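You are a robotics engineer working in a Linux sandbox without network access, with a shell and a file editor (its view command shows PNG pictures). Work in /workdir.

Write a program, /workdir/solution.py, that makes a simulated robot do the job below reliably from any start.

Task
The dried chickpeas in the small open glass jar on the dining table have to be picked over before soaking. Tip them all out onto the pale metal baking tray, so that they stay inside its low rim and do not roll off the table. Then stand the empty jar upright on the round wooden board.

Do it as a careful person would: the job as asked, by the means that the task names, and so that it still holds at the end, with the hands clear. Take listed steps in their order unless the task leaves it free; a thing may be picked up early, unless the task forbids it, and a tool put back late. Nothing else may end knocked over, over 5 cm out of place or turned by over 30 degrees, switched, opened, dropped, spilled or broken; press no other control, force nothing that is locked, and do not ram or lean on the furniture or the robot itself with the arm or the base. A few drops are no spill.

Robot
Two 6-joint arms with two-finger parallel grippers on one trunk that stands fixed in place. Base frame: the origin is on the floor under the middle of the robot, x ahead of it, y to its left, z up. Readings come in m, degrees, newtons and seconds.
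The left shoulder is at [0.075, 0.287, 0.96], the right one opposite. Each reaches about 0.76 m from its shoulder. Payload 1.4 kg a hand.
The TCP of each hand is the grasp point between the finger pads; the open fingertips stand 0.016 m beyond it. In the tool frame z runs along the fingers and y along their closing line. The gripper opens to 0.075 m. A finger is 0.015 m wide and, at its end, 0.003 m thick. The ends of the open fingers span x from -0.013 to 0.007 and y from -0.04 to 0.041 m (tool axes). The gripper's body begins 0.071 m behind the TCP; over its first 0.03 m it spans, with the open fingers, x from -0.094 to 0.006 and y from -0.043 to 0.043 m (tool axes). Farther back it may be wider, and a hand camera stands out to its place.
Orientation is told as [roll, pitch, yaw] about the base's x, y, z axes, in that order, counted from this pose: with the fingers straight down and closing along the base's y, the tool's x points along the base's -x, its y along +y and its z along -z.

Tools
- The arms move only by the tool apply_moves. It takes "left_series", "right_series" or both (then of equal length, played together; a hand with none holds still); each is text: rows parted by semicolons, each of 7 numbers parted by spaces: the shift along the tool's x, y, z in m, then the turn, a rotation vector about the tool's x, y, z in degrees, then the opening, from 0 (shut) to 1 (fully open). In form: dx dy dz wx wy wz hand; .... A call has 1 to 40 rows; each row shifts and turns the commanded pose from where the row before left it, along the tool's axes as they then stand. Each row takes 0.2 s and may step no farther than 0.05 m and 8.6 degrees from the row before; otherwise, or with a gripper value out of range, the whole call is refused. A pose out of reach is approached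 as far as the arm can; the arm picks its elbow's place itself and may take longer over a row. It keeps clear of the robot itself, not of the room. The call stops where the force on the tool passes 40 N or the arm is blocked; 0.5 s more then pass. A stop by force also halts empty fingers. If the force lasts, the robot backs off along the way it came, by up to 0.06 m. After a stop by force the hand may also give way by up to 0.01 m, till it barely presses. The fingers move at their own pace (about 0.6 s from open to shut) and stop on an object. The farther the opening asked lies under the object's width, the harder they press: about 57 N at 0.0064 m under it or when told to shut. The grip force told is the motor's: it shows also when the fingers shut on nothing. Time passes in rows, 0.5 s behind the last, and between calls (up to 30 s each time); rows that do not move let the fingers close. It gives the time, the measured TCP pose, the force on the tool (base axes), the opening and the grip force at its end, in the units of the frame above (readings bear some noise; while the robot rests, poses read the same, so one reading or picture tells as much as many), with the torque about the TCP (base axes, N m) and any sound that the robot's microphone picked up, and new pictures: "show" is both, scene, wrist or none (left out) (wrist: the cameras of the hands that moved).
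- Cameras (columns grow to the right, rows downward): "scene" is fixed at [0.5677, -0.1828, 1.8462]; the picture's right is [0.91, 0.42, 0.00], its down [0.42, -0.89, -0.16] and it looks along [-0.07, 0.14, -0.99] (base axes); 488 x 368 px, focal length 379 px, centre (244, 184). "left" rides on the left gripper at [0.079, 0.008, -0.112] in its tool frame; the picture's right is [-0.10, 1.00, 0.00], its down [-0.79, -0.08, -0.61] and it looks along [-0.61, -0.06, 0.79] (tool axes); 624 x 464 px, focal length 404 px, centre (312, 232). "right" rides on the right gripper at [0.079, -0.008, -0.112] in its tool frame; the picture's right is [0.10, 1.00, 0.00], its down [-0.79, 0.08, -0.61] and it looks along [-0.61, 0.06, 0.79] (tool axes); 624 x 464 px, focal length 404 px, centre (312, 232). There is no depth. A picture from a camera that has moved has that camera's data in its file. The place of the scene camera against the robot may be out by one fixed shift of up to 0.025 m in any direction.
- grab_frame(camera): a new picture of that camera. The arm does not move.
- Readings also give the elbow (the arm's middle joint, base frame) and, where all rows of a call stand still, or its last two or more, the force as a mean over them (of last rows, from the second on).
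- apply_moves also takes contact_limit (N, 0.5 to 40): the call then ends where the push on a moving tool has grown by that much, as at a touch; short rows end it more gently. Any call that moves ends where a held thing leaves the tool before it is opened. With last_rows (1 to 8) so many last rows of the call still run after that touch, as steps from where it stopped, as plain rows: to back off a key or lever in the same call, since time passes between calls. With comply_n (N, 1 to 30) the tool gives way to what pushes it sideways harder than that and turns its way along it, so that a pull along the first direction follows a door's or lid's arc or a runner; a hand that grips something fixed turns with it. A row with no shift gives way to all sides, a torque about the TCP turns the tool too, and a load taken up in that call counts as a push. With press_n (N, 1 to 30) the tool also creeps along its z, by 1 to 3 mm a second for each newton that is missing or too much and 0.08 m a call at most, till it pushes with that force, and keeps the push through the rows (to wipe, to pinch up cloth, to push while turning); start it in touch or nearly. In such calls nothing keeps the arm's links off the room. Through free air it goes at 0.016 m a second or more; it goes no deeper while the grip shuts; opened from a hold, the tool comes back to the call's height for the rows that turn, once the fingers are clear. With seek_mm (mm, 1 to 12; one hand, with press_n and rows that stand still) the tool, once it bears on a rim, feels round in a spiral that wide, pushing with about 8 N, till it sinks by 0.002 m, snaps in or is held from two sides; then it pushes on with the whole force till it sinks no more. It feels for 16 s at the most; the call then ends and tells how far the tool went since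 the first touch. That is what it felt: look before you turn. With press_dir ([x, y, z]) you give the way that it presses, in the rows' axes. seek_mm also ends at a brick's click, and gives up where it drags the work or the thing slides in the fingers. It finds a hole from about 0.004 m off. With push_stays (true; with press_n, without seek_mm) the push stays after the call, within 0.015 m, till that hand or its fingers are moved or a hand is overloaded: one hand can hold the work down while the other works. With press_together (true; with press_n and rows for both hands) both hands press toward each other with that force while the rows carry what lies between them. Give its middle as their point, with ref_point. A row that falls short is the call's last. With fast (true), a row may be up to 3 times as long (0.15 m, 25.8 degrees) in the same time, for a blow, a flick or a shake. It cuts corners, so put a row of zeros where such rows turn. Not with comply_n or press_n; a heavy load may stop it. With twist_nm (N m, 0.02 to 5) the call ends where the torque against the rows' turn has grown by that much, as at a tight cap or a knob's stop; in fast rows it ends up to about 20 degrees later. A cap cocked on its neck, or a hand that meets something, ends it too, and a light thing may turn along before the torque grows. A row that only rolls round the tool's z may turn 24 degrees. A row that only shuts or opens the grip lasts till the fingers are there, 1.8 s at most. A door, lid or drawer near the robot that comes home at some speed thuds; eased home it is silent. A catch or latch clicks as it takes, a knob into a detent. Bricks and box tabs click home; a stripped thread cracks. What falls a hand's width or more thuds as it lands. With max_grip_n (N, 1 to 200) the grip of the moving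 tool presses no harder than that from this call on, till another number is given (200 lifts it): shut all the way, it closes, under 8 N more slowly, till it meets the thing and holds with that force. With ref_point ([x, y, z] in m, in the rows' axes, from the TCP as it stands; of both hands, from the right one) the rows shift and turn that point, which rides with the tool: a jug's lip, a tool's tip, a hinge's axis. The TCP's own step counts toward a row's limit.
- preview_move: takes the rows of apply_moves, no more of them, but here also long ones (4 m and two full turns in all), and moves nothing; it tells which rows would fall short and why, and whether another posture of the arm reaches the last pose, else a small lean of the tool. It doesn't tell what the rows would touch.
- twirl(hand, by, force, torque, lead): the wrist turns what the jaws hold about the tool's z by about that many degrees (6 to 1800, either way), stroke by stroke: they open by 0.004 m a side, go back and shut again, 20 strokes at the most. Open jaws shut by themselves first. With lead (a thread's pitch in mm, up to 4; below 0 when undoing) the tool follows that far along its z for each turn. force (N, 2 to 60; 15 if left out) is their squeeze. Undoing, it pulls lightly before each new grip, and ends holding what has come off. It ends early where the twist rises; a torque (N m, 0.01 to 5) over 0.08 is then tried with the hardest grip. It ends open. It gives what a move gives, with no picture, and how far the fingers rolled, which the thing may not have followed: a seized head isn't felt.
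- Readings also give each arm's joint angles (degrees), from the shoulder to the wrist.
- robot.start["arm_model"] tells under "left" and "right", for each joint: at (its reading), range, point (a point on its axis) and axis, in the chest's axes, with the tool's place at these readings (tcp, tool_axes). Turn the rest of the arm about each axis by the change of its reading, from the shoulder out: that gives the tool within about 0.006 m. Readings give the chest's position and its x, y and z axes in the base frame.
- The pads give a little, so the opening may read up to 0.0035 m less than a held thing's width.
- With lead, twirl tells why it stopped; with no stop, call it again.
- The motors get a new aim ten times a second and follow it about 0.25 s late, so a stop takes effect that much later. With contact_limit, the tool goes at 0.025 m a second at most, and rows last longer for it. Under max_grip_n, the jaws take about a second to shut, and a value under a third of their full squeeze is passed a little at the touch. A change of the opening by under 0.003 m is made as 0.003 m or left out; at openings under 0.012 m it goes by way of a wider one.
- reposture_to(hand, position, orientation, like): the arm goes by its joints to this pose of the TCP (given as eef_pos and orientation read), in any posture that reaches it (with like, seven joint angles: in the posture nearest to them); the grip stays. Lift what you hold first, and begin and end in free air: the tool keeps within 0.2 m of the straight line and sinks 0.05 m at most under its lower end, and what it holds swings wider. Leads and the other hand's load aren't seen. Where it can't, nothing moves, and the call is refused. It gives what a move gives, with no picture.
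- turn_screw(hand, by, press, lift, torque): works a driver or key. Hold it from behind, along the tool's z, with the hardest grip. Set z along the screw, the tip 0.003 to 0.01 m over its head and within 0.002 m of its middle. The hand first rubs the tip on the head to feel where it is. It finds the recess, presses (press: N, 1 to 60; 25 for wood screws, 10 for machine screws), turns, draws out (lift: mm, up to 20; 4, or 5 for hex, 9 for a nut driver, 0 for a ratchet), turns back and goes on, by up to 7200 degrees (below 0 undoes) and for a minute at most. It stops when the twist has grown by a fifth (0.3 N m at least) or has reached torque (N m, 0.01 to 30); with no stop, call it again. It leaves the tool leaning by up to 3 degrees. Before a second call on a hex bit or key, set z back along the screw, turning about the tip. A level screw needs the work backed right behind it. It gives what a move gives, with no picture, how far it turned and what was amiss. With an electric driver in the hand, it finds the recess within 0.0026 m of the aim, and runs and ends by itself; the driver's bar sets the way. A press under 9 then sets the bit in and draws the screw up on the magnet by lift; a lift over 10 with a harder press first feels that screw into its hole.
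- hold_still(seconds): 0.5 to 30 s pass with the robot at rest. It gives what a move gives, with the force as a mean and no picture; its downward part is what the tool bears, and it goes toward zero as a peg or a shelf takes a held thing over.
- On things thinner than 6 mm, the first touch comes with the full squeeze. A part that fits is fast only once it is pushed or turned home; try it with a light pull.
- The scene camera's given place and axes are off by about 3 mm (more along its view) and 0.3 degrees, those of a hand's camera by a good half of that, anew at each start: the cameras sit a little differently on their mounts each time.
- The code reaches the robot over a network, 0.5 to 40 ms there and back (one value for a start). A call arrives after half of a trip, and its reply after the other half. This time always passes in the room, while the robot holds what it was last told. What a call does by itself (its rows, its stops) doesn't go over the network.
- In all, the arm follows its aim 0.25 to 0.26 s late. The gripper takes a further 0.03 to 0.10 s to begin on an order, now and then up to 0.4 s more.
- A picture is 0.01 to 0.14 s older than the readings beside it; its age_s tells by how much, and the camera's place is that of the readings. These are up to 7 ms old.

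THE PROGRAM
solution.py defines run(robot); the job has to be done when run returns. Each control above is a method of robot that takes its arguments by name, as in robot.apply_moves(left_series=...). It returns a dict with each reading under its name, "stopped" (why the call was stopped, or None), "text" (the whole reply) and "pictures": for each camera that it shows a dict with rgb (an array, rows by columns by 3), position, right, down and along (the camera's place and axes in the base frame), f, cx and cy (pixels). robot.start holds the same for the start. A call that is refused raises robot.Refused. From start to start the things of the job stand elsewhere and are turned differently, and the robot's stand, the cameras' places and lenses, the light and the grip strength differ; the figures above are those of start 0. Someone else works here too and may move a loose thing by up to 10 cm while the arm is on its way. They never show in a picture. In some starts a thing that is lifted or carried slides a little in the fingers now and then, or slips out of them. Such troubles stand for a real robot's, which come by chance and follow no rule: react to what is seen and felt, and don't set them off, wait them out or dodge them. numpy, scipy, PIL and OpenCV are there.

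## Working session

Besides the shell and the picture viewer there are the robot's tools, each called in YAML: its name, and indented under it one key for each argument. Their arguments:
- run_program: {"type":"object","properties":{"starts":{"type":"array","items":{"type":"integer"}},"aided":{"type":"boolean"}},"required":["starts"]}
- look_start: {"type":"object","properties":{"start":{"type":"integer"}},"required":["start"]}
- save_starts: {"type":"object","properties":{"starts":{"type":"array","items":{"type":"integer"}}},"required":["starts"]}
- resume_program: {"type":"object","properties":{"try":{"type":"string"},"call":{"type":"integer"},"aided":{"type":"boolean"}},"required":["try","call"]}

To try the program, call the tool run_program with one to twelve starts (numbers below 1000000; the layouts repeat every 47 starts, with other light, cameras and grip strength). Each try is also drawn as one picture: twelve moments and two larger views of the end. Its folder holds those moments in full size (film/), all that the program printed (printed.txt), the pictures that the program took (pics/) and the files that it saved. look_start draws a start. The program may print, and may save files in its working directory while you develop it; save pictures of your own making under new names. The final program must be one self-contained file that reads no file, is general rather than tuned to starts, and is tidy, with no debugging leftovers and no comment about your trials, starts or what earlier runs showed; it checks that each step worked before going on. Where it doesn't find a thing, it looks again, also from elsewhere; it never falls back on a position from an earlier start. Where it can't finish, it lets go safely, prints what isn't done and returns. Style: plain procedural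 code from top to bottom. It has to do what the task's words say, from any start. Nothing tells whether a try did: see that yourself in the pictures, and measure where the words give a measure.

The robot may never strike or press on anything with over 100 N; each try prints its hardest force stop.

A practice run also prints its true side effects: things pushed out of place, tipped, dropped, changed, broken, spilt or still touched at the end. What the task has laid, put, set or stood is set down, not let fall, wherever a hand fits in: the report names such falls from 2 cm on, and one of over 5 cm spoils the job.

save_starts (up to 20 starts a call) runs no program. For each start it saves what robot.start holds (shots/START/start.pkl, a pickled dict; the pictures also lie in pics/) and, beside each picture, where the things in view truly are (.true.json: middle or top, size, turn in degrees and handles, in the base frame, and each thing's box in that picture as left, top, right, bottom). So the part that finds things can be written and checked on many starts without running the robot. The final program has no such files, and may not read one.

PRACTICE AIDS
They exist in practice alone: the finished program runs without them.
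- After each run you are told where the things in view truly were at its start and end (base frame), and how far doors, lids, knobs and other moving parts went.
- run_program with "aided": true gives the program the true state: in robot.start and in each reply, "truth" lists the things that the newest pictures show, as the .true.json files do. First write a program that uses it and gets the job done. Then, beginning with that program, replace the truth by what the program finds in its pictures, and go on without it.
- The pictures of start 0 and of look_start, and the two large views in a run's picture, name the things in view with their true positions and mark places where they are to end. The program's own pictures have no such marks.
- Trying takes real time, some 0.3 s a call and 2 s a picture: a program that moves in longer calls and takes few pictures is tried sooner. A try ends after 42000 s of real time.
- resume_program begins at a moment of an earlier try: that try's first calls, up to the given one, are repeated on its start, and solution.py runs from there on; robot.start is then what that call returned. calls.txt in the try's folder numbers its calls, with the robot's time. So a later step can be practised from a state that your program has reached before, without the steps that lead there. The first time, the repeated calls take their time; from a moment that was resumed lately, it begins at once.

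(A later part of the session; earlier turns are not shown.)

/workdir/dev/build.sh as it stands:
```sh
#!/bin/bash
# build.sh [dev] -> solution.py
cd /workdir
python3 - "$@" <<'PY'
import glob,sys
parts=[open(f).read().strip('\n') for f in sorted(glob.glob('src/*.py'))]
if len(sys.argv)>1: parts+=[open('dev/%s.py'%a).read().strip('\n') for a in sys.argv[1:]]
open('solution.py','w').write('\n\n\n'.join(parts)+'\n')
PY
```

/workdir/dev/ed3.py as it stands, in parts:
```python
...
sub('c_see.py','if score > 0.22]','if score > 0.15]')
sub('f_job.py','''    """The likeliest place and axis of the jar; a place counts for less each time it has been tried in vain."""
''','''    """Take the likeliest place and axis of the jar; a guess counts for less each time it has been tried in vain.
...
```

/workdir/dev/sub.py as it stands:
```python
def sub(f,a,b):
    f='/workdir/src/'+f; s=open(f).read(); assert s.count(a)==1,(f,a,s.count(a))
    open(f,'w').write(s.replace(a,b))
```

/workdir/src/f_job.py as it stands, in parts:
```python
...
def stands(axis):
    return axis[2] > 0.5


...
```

run_program:
  starts: [3,6,7,20,18,25,33,40]
  aided: true

```text
start 3: the program ran to its end; ended at 6 s after 4 calls; force stops 0; side effects: none; picture: runs/031_start3/film.png
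truly, at the start (base frame, m): jelly jar middle [0.368, 0.033, 0.8], turned 111.0 degrees; baking tray middle [0.707, -0.113, 0.764], turned 45.0 degrees; round serving board middle [0.474, 0.233, 0.763], turned 45.0 degrees
truly, at the end (base frame, m): jelly jar middle [0.368, 0.033, 0.8], turned 111.0 degrees; baking tray middle [0.707, -0.113, 0.764], turned 45.0 degrees; round serving board middle [0.474, 0.233, 0.763], turned 45.0 degrees; wicker flower vase middle [0.471, 0.618, 0.919], turned 45.0 degrees
CRASH eError: The truth value of an array with more than one element is ambiguous. Use a.any() or a.all()

start 6: the program ran to its end; ended at 7 s after 3 calls; force stops 0; side effects: none; picture: runs/031_start6/film.png
truly, at the start (base frame, m): jelly jar middle [0.407, 0.014, 0.8], turned 101.0 degrees; baking tray middle [0.742, -0.078, 0.764], turned 45.0 degrees; round serving board middle [0.509, 0.269, 0.763], turned 45.0 degrees
truly, at the end (base frame, m): jelly jar middle [0.407, 0.014, 0.8], turned 101.0 degrees; baking tray middle [0.742, -0.078, 0.764], turned 45.0 degrees; round serving board middle [0.509, 0.269, 0.763], turned 45.0 degrees; wicker flower vase middle [0.506, 0.653, 0.919], turned 45.0 degrees
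truly, parts that move: far table leaf slides from 0 (shut) to 300 (open) mm: 0 at the start, 0 to 0 on the way, 0 at the end
CRASH eError: The truth value of an array with more than one element is ambiguous. Use a.any() or a.all()

start 7: the program ran to its end; ended at 6 s after 3 calls; force stops 0; side effects: none; picture: runs/031_start7/film.png
truly, at the start (base frame, m): jelly jar middle [0.443, -0.059, 0.8], turned 79.0 degrees; baking tray middle [0.707, -0.113, 0.764], turned 45.0 degrees; round serving board middle [0.474, 0.233, 0.763], turned 45.0 degrees
truly, at the end (base frame, m): jelly jar middle [0.443, -0.059, 0.8], turned 79.0 degrees; baking tray middle [0.707, -0.113, 0.764], turned 45.0 degrees; round serving board middle [0.474, 0.233, 0.763], turned 45.0 degrees; wicker flower vase middle [0.471, 0.618, 0.919], turned 45.0 degrees
CRASH eError: The truth value of an array with more than one element is ambiguous. Use a.any() or a.all()

start 20: the program ran to its end; ended at 5 s after 3 calls; force stops 0; side effects: none; picture: runs/031_start20/film.png
truly, at the start (base frame, m): jelly jar middle [0.229, -0.196, 0.8], turned -144.0 degrees; baking tray middle [0.37, -0.58, 0.764], turned 0.0 degrees; round serving board middle [0.45, -0.17, 0.763], turned 0.0 degrees
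truly, at the end (base frame, m): jelly jar middle [0.229, -0.196, 0.8], turned -144.0 degrees; baking tray middle [0.37, -0.58, 0.764], turned 0.0 degrees; round serving board middle [0.45, -0.17, 0.763], turned 0.0 degrees
CRASH eError: The truth value of an array with more than one element is ambiguous. Use a.any() or a.all()

start 18: the program ran to its end; ended at 6 s after 4 calls; force stops 0; side effects: none; picture: runs/031_start18/film.png
truly, at the start (base frame, m): jelly jar middle [0.554, 0.089, 0.8], turned -146.0 degrees; baking tray middle [0.707, -0.042, 0.764], turned 45.0 degrees; round serving board middle [0.474, 0.304, 0.763], turned 45.0 degrees
truly, at the end (base frame, m): jelly jar middle [0.554, 0.089, 0.8], turned -146.0 degrees; baking tray middle [0.707, -0.042, 0.764], turned 45.0 degrees; round serving board middle [0.474, 0.304, 0.763], turned 45.0 degrees; wicker flower vase middle [0.471, 0.689, 0.919], turned 45.0 degrees
CRASH eError: The truth value of an array with more than one element is ambiguous. Use a.any() or a.all()

start 25: the program ran to its end; ended at 7 s after 3 calls; force stops 0; side effects: none; picture: runs/031_start25/film.png
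truly, at the start (base frame, m): jelly jar middle [0.383, -0.012, 0.8], turned 103.0 degrees; baking tray middle [0.707, -0.113, 0.764], turned 45.0 degrees; round serving board middle [0.474, 0.233, 0.763], turned 45.0 degrees; far table leaf middle [0.378, 0.435, 0.72], slid to 0.0 (shut 0.0, open 0.3)
truly, at the end (base frame, m): jelly jar middle [0.383, -0.012, 0.8], turned 103.0 degrees; baking tray middle [0.707, -0.113, 0.764], turned 45.0 degrees; round serving board middle [0.474, 0.233, 0.763], turned 45.0 degrees; wicker flower vase middle [0.471, 0.618, 0.919], turned 45.0 degrees
truly, parts that move: far table leaf slides from 0 (shut) to 300 (open) mm: 0 at the start, 0 to 0 on the way, 0 at the end
CRASH eError: The truth value of an array with more than one element is ambiguous. Use a.any() or a.all()

start 33: the program ran to its end; ended at 7 s after 3 calls; force stops 0; side effects: none; picture: runs/031_start33/film.png
truly, at the start (base frame, m): jelly jar middle [0.315, 0.043, 0.8], turned 44.0 degrees; baking tray middle [0.707, -0.113, 0.764], turned 45.0 degrees; round serving board middle [0.474, 0.233, 0.763], turned 45.0 degrees; far table leaf middle [0.378, 0.435, 0.72], slid to 0.0 (shut 0.0, open 0.3)
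truly, at the end (base frame, m): jelly jar middle [0.315, 0.043, 0.8], turned 44.0 degrees; baking tray middle [0.707, -0.113, 0.764], turned 45.0 degrees; round serving board middle [0.474, 0.233, 0.763], turned 45.0 degrees; wicker flower vase middle [0.471, 0.618, 0.919], turned 45.0 degrees
truly, parts that move: far table leaf slides from 0 (shut) to 300 (open) mm: 0 at the start, 0 to 0 on the way, 0 at the end
CRASH eError: The truth value of an array with more than one element is ambiguous. Use a.any() or a.all()

start 40: the program ran to its end; ended at 7 s after 3 calls; force stops 0; side effects: none; picture: runs/031_start40/film.png
truly, at the start (base frame, m): jelly jar middle [0.337, -0.009, 0.8], turned 102.0 degrees; baking tray middle [0.672, -0.149, 0.764], turned 45.0 degrees; round serving board middle [0.438, 0.198, 0.763], turned 45.0 degrees
truly, at the end (base frame, m): jelly jar middle [0.337, -0.009, 0.8], turned 102.0 degrees; baking tray middle [0.672, -0.149, 0.764], turned 45.0 degrees; round serving board middle [0.438, 0.198, 0.763], turned 45.0 degrees; wicker flower vase middle [0.436, 0.583, 0.919], turned 45.0 degrees
CRASH eError: The truth value of an array with more than one element is ambiguous. Use a.any() or a.all()
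```

```bash
cd /workdir/dev; python3 - <<'E'
from sub import sub
sub('f_job.py','return axis[2] > 0.5','return bool(axis[2] > 0.5)')
E
./build.sh log topple; tail -12 ../runs/031_start3/trace.txt
```

```text
                                              ~~~~~^^^^^^^^^^^^^^^^^^^^^^^^^^^^^^^^^^^^^
  File "solution.py", line 664, in trust
    return 0.6 ** failures(world, place, grip)
                  ~~~~~~~~^^^^^^^^^^^^^^^^^^^^
  File "solution.py", line 660, in failures
    return sum(np.linalg.norm(place[..., :2] - xy, axis=-1) < 0.035 for xy, tried in world["failed"] if tried == what)
  File "solution.py", line 660, in <genexpr>
    return sum(np.linalg.norm(place[..., :2] - xy, axis=-1) < 0.035 for xy, tried in world["failed"] if tried == what)
                                                                                                        ^^^^^^^^^^^^^
ValueError: The truth value of an array with more than one element is ambiguous. Use a.any() or a.all()

 cpu 0.3
```

run_program:
  starts: [3,6,7,20,18,25,33,40]
  aided: true

```text
start 3: the program ran to its end; ended at 569 s after 259 calls; force stops 0; side effects: empty jar tipped; picture: runs/032_start3/film.png
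truly, at the start (base frame, m): jelly jar middle [0.368, 0.033, 0.8], turned 111.0 degrees; baking tray middle [0.707, -0.113, 0.764], turned 45.0 degrees; round serving board middle [0.474, 0.233, 0.763], turned 45.0 degrees
truly, at the end (base frame, m): jelly jar middle [0.564, 0.054, 0.791], turned 40.0 degrees; baking tray middle [0.707, -0.113, 0.764], turned 45.0 degrees; round serving board middle [0.474, 0.233, 0.763], turned 45.0 degrees; wicker flower vase middle [0.471, 0.618, 0.919], turned 45.0 degrees
THETA -101.01250801006827
FAR [0.544 0.01  0.791] [ 0.7071 -0.7071 -0.    ]
Taking the job up again: a pose is out of the left arm's reach
Taking the job up again: no jar lies where it was expected
Taking the job up again: the jar is not where it was expected
Taking the job up again: the jar is not where it was expected
Taking the job up again: no jar lies where it was expected
Taking the job up again: the jar is not where it was expected
Taking the job up again: the jar is not where it was expected
Taking the job up again: the jar is not where it was expected
Taking the job up again: the jar is not where it was expected
Taking the job up again: the jar is not where it was expected
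Taking the job up again: no jar lies where it was expected
Taking the job up again: the jar is not where it was expected
Taking the job up again: the jar is not where it was expected
Taking the job up again: the jar is not where it was expected
Taking the job up again: the jar is not where it was expected
Taking the job up again: the jar is not where it was expected
Taking the job up again: the jar is not where it was expected
Taking the job up again: the jar is not where it was expected
Taking the job up again: no jar lies where it was expected
Taking the job up again: the jar is not where it was expected
Taking the job up again: the jar is not where it was expected
Taking the job up again: the jar is not where it was expected
Taking the job up again: the jar is not where it was expected
Taking the job up again: the jar is not where it was expected
Taking the job up again: the jar is not where it was expected
Taking the job up again: the jar is not where it was expected
Taking the job up again: no jar lies where it was expected
Taking the job up again: the jar is not where it was expected
Taking the job up again: the jar is not where it was expected
Taking the job up again: the jar is not where it was expected
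Taking the job up again: the jar is not where it was expected
Taking the job up again: the jar is not where it was expected
Taking the job up again: the jar is not where it was expected
Taking the job up again: the jar is not where it was expected
Taking the job up again: no jar lies where it was expected
Taking the job up again: the jar is not where it was expected
Taking the job up again: the jar is not where it was expected
Not done: the jar is not known to stand on the board.

start 6: the program ran to its end; ended at 405 s after 268 calls; force stops 0; side effects: none; picture: runs/032_start6/film.png
truly, at the start (base frame, m): jelly jar middle [0.407, 0.014, 0.8], turned 101.0 degrees; baking tray middle [0.742, -0.078, 0.764], turned 45.0 degrees; round serving board middle [0.509, 0.269, 0.763], turned 45.0 degrees
truly, at the end (base frame, m): jelly jar middle [0.509, 0.277, 0.816], turned -20.0 degrees; baking tray middle [0.751, -0.085, 0.764], turned 47.0 degrees; round serving board middle [0.509, 0.269, 0.763], turned 45.0 degrees; wicker flower vase middle [0.506, 0.653, 0.919], turned 45.0 degrees
truly, parts that move: far table leaf slides from 0 (shut) to 300 (open) mm: 0 at the start, 0 to 0 on the way, 0 at the end
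THETA 40.10452904881649
Taking the job up again: the left arm was stopped: stopped in row 1 (left hand): the held thing left the tool;
THETA 40.10452904881649
Taking the job up again: the fingers missed the jar's neck
FAR [0.528 0.01  0.791] [0.9659 0.2588 0.    ]
Taking the job up again: the right arm was stopped: stopped in row 9 (right hand): the held thing left the too
Taking the job up again: the jar is not in the fingers
Done: the chickpeas lie on the tray and the empty jar stands on the board.

start 7: the program ran to its end; ended at 311 s after 209 calls; force stops 0; side effects: none; picture: runs/032_start7/film.png
truly, at the start (base frame, m): jelly jar middle [0.443, -0.059, 0.8], turned 79.0 degrees; baking tray middle [0.707, -0.113, 0.764], turned 45.0 degrees; round serving board middle [0.474, 0.233, 0.763], turned 45.0 degrees
truly, at the end (base frame, m): jelly jar middle [0.476, 0.246, 0.816], turned -50.0 degrees; baking tray middle [0.707, -0.113, 0.764], turned 45.0 degrees; round serving board middle [0.474, 0.233, 0.763], turned 45.0 degrees; wicker flower vase middle [0.471, 0.618, 0.919], turned 45.0 degrees
truly, parts that move: near table leaf slides from 0 (shut) to 300 (open) mm: 0 at the start, 0 to 0 on the way, 0 at the end
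THETA 35.40714143265561
Taking the job up again: the jar is not where it was expected
FAR [0.528 0.01  0.791] [0.9659 0.2588 0.    ]
Done: the chickpeas lie on the tray and the empty jar stands on the board.

start 20: the program ran to its end; ended at 352 s after 235 calls; force stops 0; side effects: none; picture: runs/032_start20/film.png
truly, at the start (base frame, m): jelly jar middle [0.229, -0.196, 0.8], turned -144.0 degrees; baking tray middle [0.37, -0.58, 0.764], turned 0.0 degrees; round serving board middle [0.45, -0.17, 0.763], turned 0.0 degrees
truly, at the end (base frame, m): jelly jar middle [0.52, -0.217, 0.816], turned -8.0 degrees; baking tray middle [0.37, -0.58, 0.764], turned 0.0 degrees; round serving board middle [0.525, -0.199, 0.763], turned 1.0 degrees
THETA 79.83875185790461
FAR [ 0.608 -0.422  0.791] [ 0.866 -0.5   -0.   ]
Taking the job up again: a pose is out of the right arm's reach
Done: the chickpeas lie on the tray and the empty jar stands on the board.

start 18: the program ran to its end; ended at 329 s after 236 calls; force stops 0; side effects: none; picture: runs/032_start18/film.png
truly, at the start (base frame, m): jelly jar middle [0.554, 0.089, 0.8], turned -146.0 degrees; baking tray middle [0.707, -0.042, 0.764], turned 45.0 degrees; round serving board middle [0.474, 0.304, 0.763], turned 45.0 degrees
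truly, at the end (base frame, m): jelly jar middle [0.478, 0.301, 0.816], turned -69.0 degrees; baking tray middle [0.707, -0.042, 0.764], turned 45.0 degrees; round serving board middle [0.474, 0.304, 0.763], turned 45.0 degrees; wicker flower vase middle [0.471, 0.689, 0.919], turned 45.0 degrees
truly, parts that move: near table leaf slides from 0 (shut) to 300 (open) mm: 0 at the start, 0 to 0 on the way, 0 at the end; far table leaf slides from 0 (shut) to 300 (open) mm: 0 at the start, 0 to 0 on the way, 0 at the end
THETA 70.96017825195844
FAR [0.544 0.09  0.791] [0.9659 0.2588 0.    ]
Taking the job up again: the right arm was stopped: stopped in row 1 (right hand): the held thing left the too
Done: the chickpeas lie on the tray and the empty jar stands on the board.

start 25: the program ran to its end; ended at 310 s after 217 calls; force stops 0; side effects: none; picture: runs/032_start25/film.png
truly, at the start (base frame, m): jelly jar middle [0.383, -0.012, 0.8], turned 103.0 degrees; baking tray middle [0.707, -0.113, 0.764], turned 45.0 degrees; round serving board middle [0.474, 0.233, 0.763], turned 45.0 degrees; far table leaf middle [0.378, 0.435, 0.72], slid to 0.0 (shut 0.0, open 0.3)
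truly, at the end (base frame, m): jelly jar middle [0.434, 0.29, 0.816], turned -16.0 degrees; baking tray middle [0.714, -0.12, 0.764], turned 46.0 degrees; round serving board middle [0.414, 0.3, 0.763], turned 45.0 degrees; wicker flower vase middle [0.471, 0.618, 0.919], turned 45.0 degrees
truly, parts that move: far table leaf slides from 0 (shut) to 300 (open) mm: 0 at the start, 0 to 0 on the way, 0 at the end
THETA 101.48824008429577
FAR [ 0.544 -0.006  0.791] [0.9659 0.2588 0.    ]
Done: the chickpeas lie on the tray and the empty jar stands on the board.

start 33: the program ran to its end; ended at 330 s after 231 calls; force stops 0; side effects: none; picture: runs/032_start33/film.png
truly, at the start (base frame, m): jelly jar middle [0.315, 0.043, 0.8], turned 44.0 degrees; baking tray middle [0.707, -0.113, 0.764], turned 45.0 degrees; round serving board middle [0.474, 0.233, 0.763], turned 45.0 degrees; far table leaf middle [0.378, 0.435, 0.72], slid to 0.0 (shut 0.0, open 0.3)
truly, at the end (base frame, m): jelly jar middle [0.491, 0.226, 0.816], turned -51.0 degrees; baking tray middle [0.707, -0.113, 0.764], turned 45.0 degrees; round serving board middle [0.474, 0.233, 0.763], turned 45.0 degrees; wicker flower vase middle [0.471, 0.618, 0.919], turned 45.0 degrees
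truly, parts that move: far table leaf slides from 0 (shut) to 300 (open) mm: 0 at the start, 0 to 0 on the way, 0 at the end
THETA -77.5182091924402
FAR [0.544 0.01  0.791] [ 0.7071 -0.7071 -0.    ]
Taking the job up again: the left arm was stopped: stopped in row 6 (left hand): the held thing left the tool;
Done: the chickpeas lie on the tray and the empty jar stands on the board.

start 40: the program ran to its end; ended at 485 s after 287 calls; force stops 0; side effects: none; picture: runs/032_start40/film.png
truly, at the start (base frame, m): jelly jar middle [0.337, -0.009, 0.8], turned 102.0 degrees; baking tray middle [0.672, -0.149, 0.764], turned 45.0 degrees; round serving board middle [0.438, 0.198, 0.763], turned 45.0 degrees
truly, at the end (base frame, m): jelly jar middle [0.362, 0.158, 0.816], turned -124.0 degrees; baking tray middle [0.672, -0.149, 0.764], turned 45.0 degrees; round serving board middle [0.376, 0.162, 0.763], turned 45.0 degrees; wicker flower vase middle [0.436, 0.583, 0.919], turned 45.0 degrees
Taking the job up again: the right arm was stopped: stopped in row 4 (right hand): the held thing left the too
Taking the job up again: the right arm was stopped: stopped in row 5 (right hand): the held thing left the too
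THETA 26.635956309483987
Taking the job up again: the jar is not where it was expected
Taking the job up again: no jar lies where it was expected
Taking the job up again: the jar is not where it was expected
Taking the job up again: the jar is not where it was expected
Taking the job up again: the jar is not where it was expected
Taking the job up again: the jar is not where it was expected
Taking the job up again: no jar lies where it was expected
Taking the job up again: the jar lies the other way round
FAR [0.528 0.01  0.791] [0.9659 0.2588 0.    ]
Taking the job up again: a pose is out of the right arm's reach
Done: the chickpeas lie on the tray and the empty jar stands on the board.
```

```bash
cd /workdir && ls && cat dev/build.sh && wc -l src/* && cat src/a_head.py src/b_kin.py
```

```text
dev
pics
runs
shots
solution.py
src
src_v1
src_v2
src_v3
start0
#!/bin/bash
# build.sh [dev] -> solution.py
cd /workdir
python3 - "$@" <<'PY'
import glob,sys
parts=[open(f).read().strip('\n') for f in sorted(glob.glob('src/*.py'))]
if len(sys.argv)>1: parts+=[open('dev/%s.py'%a).read().strip('\n') for a in sys.argv[1:]]
open('solution.py','w').write('\n\n\n'.join(parts)+'\n')
PY
   63 src/a_head.py
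  107 src/b_kin.py
  296 src/c_see.py
  152 src/d_move.py
  179 src/e_plan.py
  437 src/f_job.py
 1234 total
"""Tip the chickpeas from the jar onto the baking tray, then stand the jar on the round board.

The scene camera finds tray, board and jar; the hand cameras measure the dark ring of the jar's
mouth. The jar is always held by its neck. A grip is told by the tool's yaw and by its pitch below
the horizon: 90 degrees is straight down, and beyond that the hand camera comes to lie on top.
"""
from contextlib import suppress

import cv2
import numpy as np
from scipy.ndimage import map_coordinates
from scipy.optimize import least_squares
from scipy.spatial import ConvexHull
from scipy.spatial.distance import cdist
from scipy.spatial.transform import Rotation

HANDS = ("right", "left")
UP = np.array([0.0, 0.0, 1.0])

# The things of the job, in m.
TABLE = 0.755
TRAY_HALF = np.array([0.195, 0.135])
TRAY_RIM, TRAY_FLOOR = 0.018, 0.003
BOARD_RADIUS, BOARD_HEIGHT = 0.149, 0.016
JAR_HEIGHT, JAR_RADIUS, NECK_RADIUS, RING_RADIUS = 0.09, 0.036, 0.028, 0.0267
# The jar's radius at places along its axis, from its middle toward its mouth.
JAR_PROFILE = ((-0.045, JAR_RADIUS), (0.017, JAR_RADIUS), (0.029, NECK_RADIUS), (0.045, NECK_RADIUS))

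# The plate that carries the arms: its front edge and its top; and the radius of an arm's base on it.
PLATE_FRONT, PLATE_TOP, BASE_RADIUS = 0.165, 0.89, 0.06

# Points that enclose the fingers, the gripper's body, the camera and the wrist, in tool axes.
HAND_POINTS = np.array(
    [(x, y, 0.016) for x in (-0.010, 0.007) for y in (-0.036, 0.036)]
    + [(x, y, -0.058) for x in (-0.05, 0.006) for y in (-0.065, 0.065)]
    + [(-0.094, y, z) for y in (-0.05, 0.05) for z in (-0.06, -0.10)]
    + [(x, y, z) for x in (0.067, 0.094) for y in (-0.018, 0.018) for z in (-0.127, -0.10)]
    + [(-0.044 + 0.038 * np.cos(a), 0.038 * np.sin(a), z)
       for a in np.arange(8) * np.pi / 4 for z in (-0.13, -0.2)])

PARK_YAW = {"right": -60.0, "left": 10.0}
POUR_PITCH = 152.0
POUR_MERIT, CARRY_MERIT = 4.0, 3.5
# The pitches for carrying, and how well the camera sees the jar and the fingers hold it at each.
CARRY_PITCHES = {80.0: 1.0, 90.0: 0.95, 70.0: 0.85, 105.0: 0.8, 60.0: 0.55, 50.0: 0.3, 40.0: 0.15}
# The same for a jar that has fallen over, told as the pitch that the hand would have with the jar upright.
# Pitches below zero take the jar by its body and serve only to lay it down within better reach.
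RIGHTING_PITCHES = {150.0: 1.0, 20.0: 0.9, 140.0: 0.8, 165.0: 0.8, 10.0: 0.8, 0.0: 0.6, 130.0: 0.5, 180.0: 0.5}
TURNING_PITCHES = {-20.0: 0.2, -35.0: 0.2, -48.0: 0.15}
# Between these pitches the hand keeps off the table when it stands the jar down.
STANDING_PITCHES = (24.0, 158.0)
# Where the middle of a fallen jar lies for the first look at it, in tool axes.
FIRST_LOOK = np.array([-0.045, 0.0, 0.13])
HOVER, NEAR = 0.09, 0.032
CARRY_HEIGHT = 0.038
TILTS = np.arange(2.5, 155, 7.5)
SPREAD = 0.05


class Trouble(Exception):
    """A step did not work out; the job is taken up again from what can be seen."""


# ---------------------------------------------------------------- the arms' geometry

def turn(vector):
    return Rotation.from_rotvec(vector).as_matrix()


def unit(v):
    return v / np.linalg.norm(v, axis=-1, keepdims=True)


def heading(degrees):
    a = np.radians(degrees)
    return np.stack([np.cos(a), np.sin(a), 0 * a], -1)


def across(axis):
    a = unit(np.cross(axis, [1, 0, 0] if abs(axis[0]) < 0.8 else [0, 1, 0]))
    return np.array([a, np.cross(axis, a)])


def circle(centre, axis, radius):
    return centre + radius * heading(np.arange(0, 360, 5.0))[:, :2] @ across(axis)


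def at_height(xy, z):
    xy = np.asarray(xy, float)
    return np.concatenate([xy, np.full(xy.shape[:-1] + (1,), z)], -1)


def aim(yaw, pitch):
    """Tool axes that point along yaw and by pitch below the horizon, the jaws closing level."""
    yaw, pitch = np.broadcast_arrays(yaw, pitch)
    angles = np.stack([yaw, pitch + 90], -1).reshape(-1, 2)
    return Rotation.from_euler("ZY", angles, degrees=True).as_matrix().reshape(yaw.shape + (3, 3))


def arm_geometry(start, hand):
    """Link lengths and joint signs, read off the arm model with the forearm set level."""
    model, real = start["arm_model"][hand], [0, 1, 3, 4, 5, 6]
    points = np.vstack([np.array(model["point"])[real], model["tcp"]]) + start["chest position"]
    axes, tool = np.array(model["axis"])[real], np.array(model["tool_axes"]).T
    for i, angle in enumerate(np.radians([0, 0, 90, 0, 90, 0] - np.array(model["at"])[real])):
        r = turn(unit(axes[i]) * angle)
        points[i + 1:] = (points[i + 1:] - points[i]) @ r.T + points[i]
        axes[i + 1:] = axes[i + 1:] @ r.T
        tool = r @ tool
    wrist = np.array([points[4, 0], points[5, 1], points[5, 2]])
    fore = points[3] - points[2]
    return {"base": points[0, :2], "shoulder": (points[1, 0] - points[0, 0], points[1, 2]),
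            "upper": points[2, 2] - points[1, 2], "fore": np.hypot(fore[0], fore[2]),
            "bend": np.arctan2(fore[2], fore[0]), "link": wrist[0] - points[3, 0],
            "wrist": tool.T @ (wrist - points[6]), "range": np.array(model["range"])[real],
            "sign": np.sign([axes[0, 2], axes[4, 2], axes[5, 0]])}


def tool_pose(arm, joints):
    """TCP and tool axes at these joint angles."""
    q, sign = np.radians(joints), arm["sign"]
    yaw, pitch, fore = sign[0] * q[0], q[1] + q[2] + q[3] - np.pi / 2, q[1] + q[2] - arm["bend"]
    out = arm["upper"] * np.sin(q[1]) + arm["fore"] * np.sin(fore) + arm["link"] * np.cos(pitch)
    rise = arm["upper"] * np.cos(q[1]) + arm["fore"] * np.cos(fore) - arm["link"] * np.sin(pitch)
    axes = (turn([0, 0, yaw]) @ turn([0, pitch, 0]) @ turn([0, 0, sign[1] * (q[4] - np.pi / 2)])
            @ turn([sign[2] * q[5], 0, 0]) @ aim(0, 0))
    wrist = np.append(arm["base"] + (arm["shoulder"][0] + out) * np.array([np.cos(yaw), np.sin(yaw)]),
                      arm["shoulder"][1] + rise)
    return wrist - axes @ arm["wrist"], axes


def solve_joints(arm, tcp, axes):
    """Joint angles for one pose or many, and the degrees that each pose has to spare."""
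    wrist = tcp + axes @ arm["wrist"]
    flat = wrist[..., :2] - arm["base"]
    yaw = np.arctan2(flat[..., 1], flat[..., 0])
    out, side = heading(np.degrees(yaw)), heading(np.degrees(yaw) + 90)
    fingers = axes[..., 2]
    swing = np.arcsin(np.clip((fingers * side).sum(-1), -1, 1))
    pitch = np.arctan2(-fingers[..., 2], (fingers * out).sum(-1))
    top = out * np.sin(pitch)[..., None] + UP * np.cos(pitch)[..., None]
    roll = np.arctan2((axes[..., 1] * top).sum(-1), -(axes[..., 0] * top).sum(-1))
    a = np.linalg.norm(flat, axis=-1) - arm["link"] * np.cos(pitch) - arm["shoulder"][0]
    b = wrist[..., 2] + arm["link"] * np.sin(pitch) - arm["shoulder"][1]
    stretch = (a * a + b * b - arm["upper"] ** 2 - arm["fore"] ** 2) / (2 * arm["upper"] * arm["fore"])
    fold = np.arccos(np.clip(stretch, -1, 1))
    q2 = np.arctan2(a, b) - np.arctan2(arm["fore"] * np.sin(fold), arm["upper"] + arm["fore"] * np.cos(fold))
    q3, sign = fold + arm["bend"], arm["sign"]
    joints = np.degrees(np.stack([sign[0] * yaw, q2, q3, pitch - q2 - q3 + np.pi / 2,
                                  np.pi / 2 + sign[1] * swing, sign[2] * roll], -1))
    spare = np.minimum(joints - arm["range"][:, 0], arm["range"][:, 1] - joints).min(-1)
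    return joints, np.minimum(spare, np.degrees(fold) - 15 - 100 * np.maximum(stretch - 1, 0))


def within_reach(arm, tcp, axes):
    """This place, drawn toward the arm's base by the little that it may take to reach it."""
    places = tcp + np.arange(0, 0.05, 0.004)[:, None] * unit(at_height(arm["base"], tcp[2]) - tcp)
    return places[np.argmax(solve_joints(arm, places, axes)[1] > 0)]


def hand_points(tcp, axes):
    return tcp[..., None, :] + HAND_POINTS @ np.swapaxes(axes, -1, -2)


def body_gap(arm, points):
    """How far these points keep from the robot's plate and from the arm's base."""
    plate = np.maximum(points[..., 0] - PLATE_FRONT, points[..., 2] - PLATE_TOP)
    return np.minimum(plate, np.linalg.norm(points[..., :2] - arm["base"], axis=-1) - BASE_RADIUS).min(-1)
```

```bash
cd /workdir && cat src/c_see.py
```

```text
# ---------------------------------------------------------------- seeing the table from above

CELL = 0.004
PLAN = np.stack(np.meshgrid(np.arange(0, 1.15, CELL), np.arange(-0.95, 0.75, CELL), indexing="ij"), -1)


def project(picture, points):
    d = points - picture["position"]
    scale = picture["f"] / np.maximum(d @ picture["along"], 1e-3)
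    return np.stack([picture["cx"] - 0.5 + scale * (d @ picture["right"]),
                     picture["cy"] - 0.5 + scale * (d @ picture["down"])], -1)


def in_view(picture, pixels):
    return ((pixels > 1) & (pixels < np.array(picture["rgb"].shape[1::-1]) - 2)).all(-1)


def resample(image, pixels):
    pixels = pixels.astype(np.float32)
    return cv2.remap(image, pixels[..., 0], pixels[..., 1], cv2.INTER_LINEAR,
                     borderMode=cv2.BORDER_REPLICATE)


def tints(rgb):
    """Logarithms of green against red, of blue against green, and of the brightness."""
    v = np.log(rgb.astype(np.float32) + 8)
    return v[..., 1] - v[..., 0], v[..., 2] - v[..., 1], v.mean(-1)


def plan_view(picture, height, blur):
    """The tints over the plan's cells at this height; green and blue count from the table's wood."""
    pixels = project(picture, at_height(PLAN, height))
    green, blue, light = tints(cv2.GaussianBlur(resample(picture["rgb"], pixels), (0, 0), blur))
    seen = in_view(picture, pixels)
    lit = seen & (light > np.log(50))
    wood = lit & (green <= np.percentile(green[lit], 50))
    return green, blue, light, seen, np.median(green[wood]), np.median(blue[wood])


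def ramp(value, low, high):
    return np.clip((value - low) / (high - low), 0, 1)


def ring_mean(image, inner, outer, cell):
    n = int(outer / cell) + 1
    radius = np.hypot(*np.mgrid[-n:n + 1, -n:n + 1]) * cell
    kernel = ((radius >= inner) & (radius <= outer)).astype(np.float32)
    return cv2.filter2D(image.astype(np.float32), -1, kernel / kernel.sum())


def flat_turn(angle):
    return np.array([[np.cos(angle), -np.sin(angle)], [np.sin(angle), np.cos(angle)]])


def outline(kind):
    """Points along the edge of the tray or the board, and the outward direction at each."""
    if kind == "board":
        outward = heading(np.arange(0, 360, 6.0))[:, :2]
        return outward * BOARD_RADIUS, outward
    sides = [(np.array(n, float), t) for n in ((0, 1), (0, -1), (1, 0), (-1, 0))
             for t in np.linspace(-0.82, 0.82, 26 if n[1] else 18)]
    return (np.array([(n + n[::-1] * t) * TRAY_HALF for n, t in sides]), np.array([n for n, _ in sides]))


def find_flat_thing(picture, kind):
    """The tray or the board: an outline of its size that is pale inside and has table outside."""
    is_tray = kind == "tray"
    edge, outward = outline(kind)
    green, blue, light, seen, wood, wood_blue = plan_view(picture, TABLE + TRAY_RIM, 1.0)
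    pale = ramp(green - wood, 0.10, 0.22) * (light > np.log(60)) * seen
    if is_tray:
        pale *= ramp(blue - wood_blue, 0.08, 0.25)
    pad = 70
    pale, table = np.pad(pale, pad), np.pad(ramp(green - wood, 0.24, 0.14) * seen, pad)

    def shifted(image, offset):
        i, j = np.rint(offset / CELL).astype(int) + pad
        return image[i:i + PLAN.shape[0]:2, j:j + PLAN.shape[1]:2]

    best = 0.3
    pose = None
    for yaw in np.radians(np.arange(0, 180 if is_tray else 1, 4)):
        r = flat_turn(yaw)
        score = sum(shifted(pale, r @ (p - n * (0.026 if is_tray else 0.014)))
                    * shifted(table, r @ (p + n * 0.012)) for p, n in zip(edge, outward)) / len(edge)
        cell = np.unravel_index(score.argmax(), score.shape)
        if score[cell] > best:
            best, pose = score[cell], np.append(PLAN[::2, ::2][cell], yaw)
    if pose is None:
        return None

    steps = np.arange(-0.018, 0.0185, 0.001)
    for _ in range(3):
        points, normals = edge @ flat_turn(pose[2]).T + pose[:2], outward @ flat_turn(pose[2]).T
        cells = np.moveaxis((points[:, None] + normals[:, None] * steps[:, None] - PLAN[0, 0]) / CELL, -1, 0)
        profile = map_coordinates(np.maximum(green - wood, 0), cells, order=1)
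        fall = profile[:, :-8] - profile[:, 8:]
        good = (fall.max(1) > 0.06) & (profile[:, -1] < 0.25) & map_coordinates(seen, cells, order=0).all(1)
        if good.sum() < 12:
            return None
        found = points + normals * steps[4:-4][fall.argmax(1), None]
        pose = least_squares(
            lambda v: np.append((((found - v[:2]) @ flat_turn(v[2] * is_tray) - edge) * outward).sum(1)[good],
                                0.01 * (v - pose)),
            pose, loss="soft_l1", f_scale=0.002).x
    return {"at": pose[:2], "yaw": pose[2], "score": best}


def tray_gap(world, xy):
    """Distance from the tray's edge; below zero inside it."""
    d = np.abs((xy - world["tray"]["at"]) @ flat_turn(world["tray"]["yaw"])) - TRAY_HALF
    return np.linalg.norm(np.maximum(d, 0), axis=-1) + np.minimum(d.max(-1), 0)


def board_gap(world, xy):
    return np.linalg.norm(xy - world["board"]["at"], axis=-1) - BOARD_RADIUS


def floor_height(world, xy):
    if board_gap(world, xy) < 0:
        return TABLE + BOARD_HEIGHT
    return TABLE + (TRAY_FLOOR if tray_gap(world, xy) < 0 else 0)


def peaks(score, places, least):
    """The places of the three highest separate peaks above the least score."""
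    found = []
    while score.max() > least and len(found) < 3:
        found.append(places[np.unravel_index(score.argmax(), score.shape)])
        score = score * (np.linalg.norm(places - found[-1], axis=-1) > 0.07)
    return found


def pea_guesses(picture, world):
    """Small, grainy, pea-coloured discs that stand by themselves, the likeliest first."""
    green, blue, light, seen, wood, _ = plan_view(picture, TABLE + 0.02, 0.7)
    grain = np.abs(light - cv2.GaussianBlur(light, (0, 0), 1.5))
    peas = ramp(green - wood, 0.08, 0.18) * ramp(green - blue, 0.12, 0.24) * (light > np.log(35)) * seen
    gap = np.minimum(tray_gap(world, PLAN), board_gap(world, PLAN))
    clutter = ring_mean(peas * ramp(grain, 0, 0.04) * (gap > 0.012), 0.05, 0.12, CELL)
    table = ring_mean(ramp(green - wood, 0.2, 0.1) * seen, 0.045, 0.065, CELL)
    score = (ring_mean(peas, 0, 0.028, CELL) * ramp(ring_mean(grain, 0, 0.026, CELL), 0, 0.06)
             * ramp(clutter, 0.11, 0.01) * ramp(table, -0.2, 0.5) * ramp(tray_gap(world, PLAN), 0.55, 0.4))
    score[gap < 0] *= 0.4
    score[(np.abs(gap) < 0.02) | (PLAN[..., 0] < PLATE_FRONT)] = 0
    return peaks(score, PLAN, max(0.08, 0.5 * score.max()))


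def peas_on_tray(picture, world):
    """Whether yellowish specks cover a part of the tray's pale floor."""
    _, blue, light, seen, _, _ = plan_view(picture, TABLE + TRAY_FLOOR, 0.7)
    floor = (tray_gap(world, PLAN) < -0.03) & seen & (light > np.log(50))
    return (blue[floor] < np.median(blue[floor]) - 0.08).sum() * CELL ** 2 > 0.002


def log_colours(picture):
    return np.log(cv2.GaussianBlur(picture["rgb"].astype(np.float32), (0, 0), 0.9) + 10)


def edge_field(image, faint):
    """The edges' directions as doubled angles, which makes both signs alike; full length well above faint."""
    dy, dx = np.gradient(np.atleast_3d(image), axis=(0, 1))
    field = np.stack([(dx * dx - dy * dy).sum(-1), (2 * dx * dy).sum(-1)], -1)
    return field / (np.linalg.norm(field, axis=-1, keepdims=True) + faint ** 2)


def jar_silhouette(picture, centre, axis):
    hoops = np.array([circle(centre + along * axis, axis, radius) for along, radius in JAR_PROFILE])
    hoops = np.rint(16 * (project(picture, hoops) - project(picture, centre) + 30)).astype(np.int32)
    mask = np.zeros((61, 61), np.uint8)
    for pair in zip(hoops, hoops[1:]):
        cv2.fillConvexPoly(mask, cv2.convexHull(np.vstack(pair)), 255, cv2.LINE_AA, 4)
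    return mask / np.float32(255)


def changed_guesses(picture, earlier, near):
    """Places and axes at which the jar's outline encloses a patch that differs from all earlier pictures."""
    now = log_colours(picture)
    change = ramp(np.abs(now - [log_colours(p) for p in earlier]).max(-1).min(0), 0.04, 0.14)
    edges = edge_field(now, 0.02) * cv2.dilate(change, np.ones((3, 3)))[..., None]
    steps = np.arange(-0.4, 0.4, 0.003)
    grid = near + np.stack(np.meshgrid(steps, steps), -1)
    pixels = project(picture, at_height(grid, TABLE + 0.04))
    nearness = ramp(np.linalg.norm(grid - near, axis=-1), 1.0, 0.12) * in_view(picture, pixels)
    matches = []
    for axis in [UP, *heading(np.arange(0, 360, 7.5))]:
        mask = jar_silhouette(picture, at_height(near, TABLE + 0.04), axis)
        rim, step = edge_field(cv2.GaussianBlur(mask, (0, 0), 0.6), 0.25), mask - cv2.GaussianBlur(mask, (0, 0), 2.5)
        fit = (0.25 * cv2.filter2D(change, -1, step) / step[step > 0].sum()
               + 0.75 * sum(cv2.filter2D(edges[..., i], -1, rim[..., i]) for i in (0, 1))
               / np.linalg.norm(rim, axis=-1).sum())
        score = resample(fit * cv2.filter2D(change, -1, mask / mask.sum()), pixels) * nearness
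        matches.append((score.max(), grid.reshape(-1, 2)[score.argmax()], axis))
    best = [matches[0], max(matches[1:], key=lambda match: match[0])]
    return [(xy, axis) for score, xy, axis in sorted(best, key=lambda match: -match[0]) if score > 0.15]


# ---------------------------------------------------------------- seeing the jar from the hand

def dark_lines(picture, distance):
    """How much darker or greyer than the wood and the peas around it each line of the mouth ring's width is."""
    warmth = np.maximum(picture["rgb"] @ np.float32([1.6, 0, -0.6]), 0)
    light = np.log(cv2.GaussianBlur(warmth, (0, 0), 0.8) + 10)
    size = 2 * round(picture["f"] * 0.0022 / distance) + 3
    return cv2.morphologyEx(light, cv2.MORPH_BLACKHAT, cv2.getStructuringElement(cv2.MORPH_ELLIPSE, (size, size)))


def fit_ring(picture, dark, centre, axis):
    """Draw the mouth's circle onto the dark line next to it, letting its axis lean as little as it must."""
    lean = across(axis)
    flat = heading(np.arange(0, 360, 5.0))[:, :2] @ lean

    def pixels(v):
        normal = unit(axis + v[3:] @ lean)
        return project(picture, v[:3] + RING_RADIUS * unit(flat - np.outer(flat @ normal, normal)))

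    v = np.append(centre, [0, 0])
    scale = picture["f"] / np.linalg.norm(centre - picture["position"])
    for span in (0.004, 0.003, 0.0015, 0.0015):
        points = pixels(v)
        normals = unit(np.roll(points, -1, 0) - np.roll(points, 1, 0))[:, ::-1] * [1, -1]
        steps = np.linspace(-1, 1, 21) * max(span * scale, 2.5)
        profile = resample(dark, points[:, None] + normals[:, None] * steps[:, None])
        weight = np.maximum(profile - 0.7 * profile.max(1, keepdims=True), 0) + 1e-9
        weight *= np.abs(steps - steps[profile.argmax(1), None]) < 0.0018 * scale
        found = points + normals * (weight @ steps / weight.sum(1))[:, None]
        good = (profile.max(1) > 0.2) & in_view(picture, points)
        if good.sum() < 20:
            return None
        fit = least_squares(
            lambda w: np.append(((pixels(w) - found) * normals).sum(1)[good], w[3:] / 0.07),
            v, loss="soft_l1", f_scale=0.7, x_scale=[0.001, 0.001, 0.001, 0.03, 0.03])
        v = fit.x
    support = (np.abs(fit.fun[:-2]) < max(1.0, 0.0005 * scale)).sum() / len(points)
    return {"centre": v[:3], "axis": unit(axis + v[3:] @ lean), "support": support}


def find_ring(picture, guess, axis, reach, depth, lean):
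    """The jar's mouth within reach across the axis, depth along it and lean degrees from the guess, or None."""
    dark = dark_lines(picture, np.linalg.norm(guess - picture["position"]))
    steps = np.arange(-reach - 0.04, reach + 0.04, 0.001)
    grid = np.stack(np.meshgrid(steps, steps), -1)
    seeds = []
    for rise in np.linspace(-depth, depth, 2 * int(depth / 0.005) + 1):
        points = guess + grid @ across(axis) + rise * axis
        pixels = project(picture, points)
        top = np.clip(resample(dark, pixels), 0, 0.45) * in_view(picture, pixels)
        score = (ring_mean(top, RING_RADIUS - 0.0013, RING_RADIUS + 0.0013, 0.001)
                 - 0.5 * ring_mean(top, RING_RADIUS - 0.007, RING_RADIUS - 0.003, 0.001)
                 - 0.5 * ring_mean(top, RING_RADIUS + 0.003, RING_RADIUS + 0.006, 0.001))
        score[np.linalg.norm(grid, axis=-1) > reach] = -1
        for _ in range(2):
            cell = np.unravel_index(score.argmax(), score.shape)
            seeds.append((score[cell], points[cell]))
            score[np.linalg.norm(grid - grid[cell], axis=-1) < 0.008] = -1
    seeds.sort(key=lambda seed: -seed[0])
    rings = [fit_ring(picture, dark, centre, axis) for _, centre in seeds[:5]]
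    rings = [r for r in rings if r and r["support"] > 0.5 and abs((r["centre"] - guess) @ axis) < depth + 0.005
             and r["axis"] @ axis > np.cos(np.radians(lean))]
    return max(rings, key=lambda r: r["support"], default=None)


def shows_peas(picture, ring):
    """Whether a yellowish patch as large as a pea lies inside the jar's mouth."""
    green, blue, light = tints(cv2.GaussianBlur(picture["rgb"], (0, 0), 1.5))
    rim = np.rint(project(picture, circle(ring["centre"], ring["axis"], RING_RADIUS))).astype(np.int32)
    inside = cv2.fillConvexPoly(np.zeros(light.shape, np.uint8), rim, 1) > 0
    pea = inside & (blue < np.percentile(blue[inside], 75) - 0.35) & (green > blue) & (light > np.log(20))
    return cv2.erode(pea.astype(np.uint8), cv2.getStructuringElement(cv2.MORPH_ELLIPSE, (11, 11))).sum() > 20


def jar_wires():
    """Points on the lying jar's rims and sides, and each a little farther along its line; x is the axis."""
    angles = np.arange(0, 360, 7.5) + np.array([[0], [1]])
    hoops = [np.roll(radius * heading(part) + along * UP, 1, -1) for along, radius, part in
             ((-0.0445, 0.0355, angles), (0.0165, 0.0355, angles[:, :25:2]), (0.045, RING_RADIUS, angles))]
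    along = np.arange(-0.042, 0.016, 0.004)[:, None] + [[[0]], [[0.001]]]
    return np.concatenate(hoops + [along * [1, 0, 0] + [0, side, 0.008] for side in (-0.035, 0.035)], 1)


def find_lying(picture, centre, axis, reach):
    """The lying jar's pose near this one whose lines best follow the picture's edges: fit, middle and axis."""
    edges, wires, chance = edge_field(log_colours(picture), 0.02), jar_wires(), np.random.default_rng(0)
    first = np.append(centre, [np.arctan2(axis[1], axis[0]), -np.arcsin(axis[2])])
    moves = np.zeros((1, 5))
    for share in 0.7 ** np.arange(10):
        moves = (moves[:, None] + share * chance.normal(size=(len(moves), 6000 // len(moves), 5))).reshape(-1, 5)
        poses = first + moves * reach * [1, 1, 0.6, 5, 3.5]
        frames = Rotation.from_euler("ZY", poses[:, 3:]).as_matrix().swapaxes(1, 2)
        pixels, onward = (project(picture, poses[:, None, :3] + points @ frames) for points in wires)
        dx, dy = np.moveaxis(unit(onward - pixels), -1, 0)
        field = resample(cv2.GaussianBlur(edges, (0, 0), 1.2 + 5 * share), pixels)
        fit = ((field[..., 0] * (dy * dy - dx * dx) - field[..., 1] * 2 * dx * dy) * in_view(picture, pixels)).mean(1)
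        order = np.argsort(fit * (0.02 * (moves ** 2).sum(1) - 1))
        moves = moves[order[:60]]
    return fit[order[0]], poses[order[0], :3], frames[order[0], 0]
```

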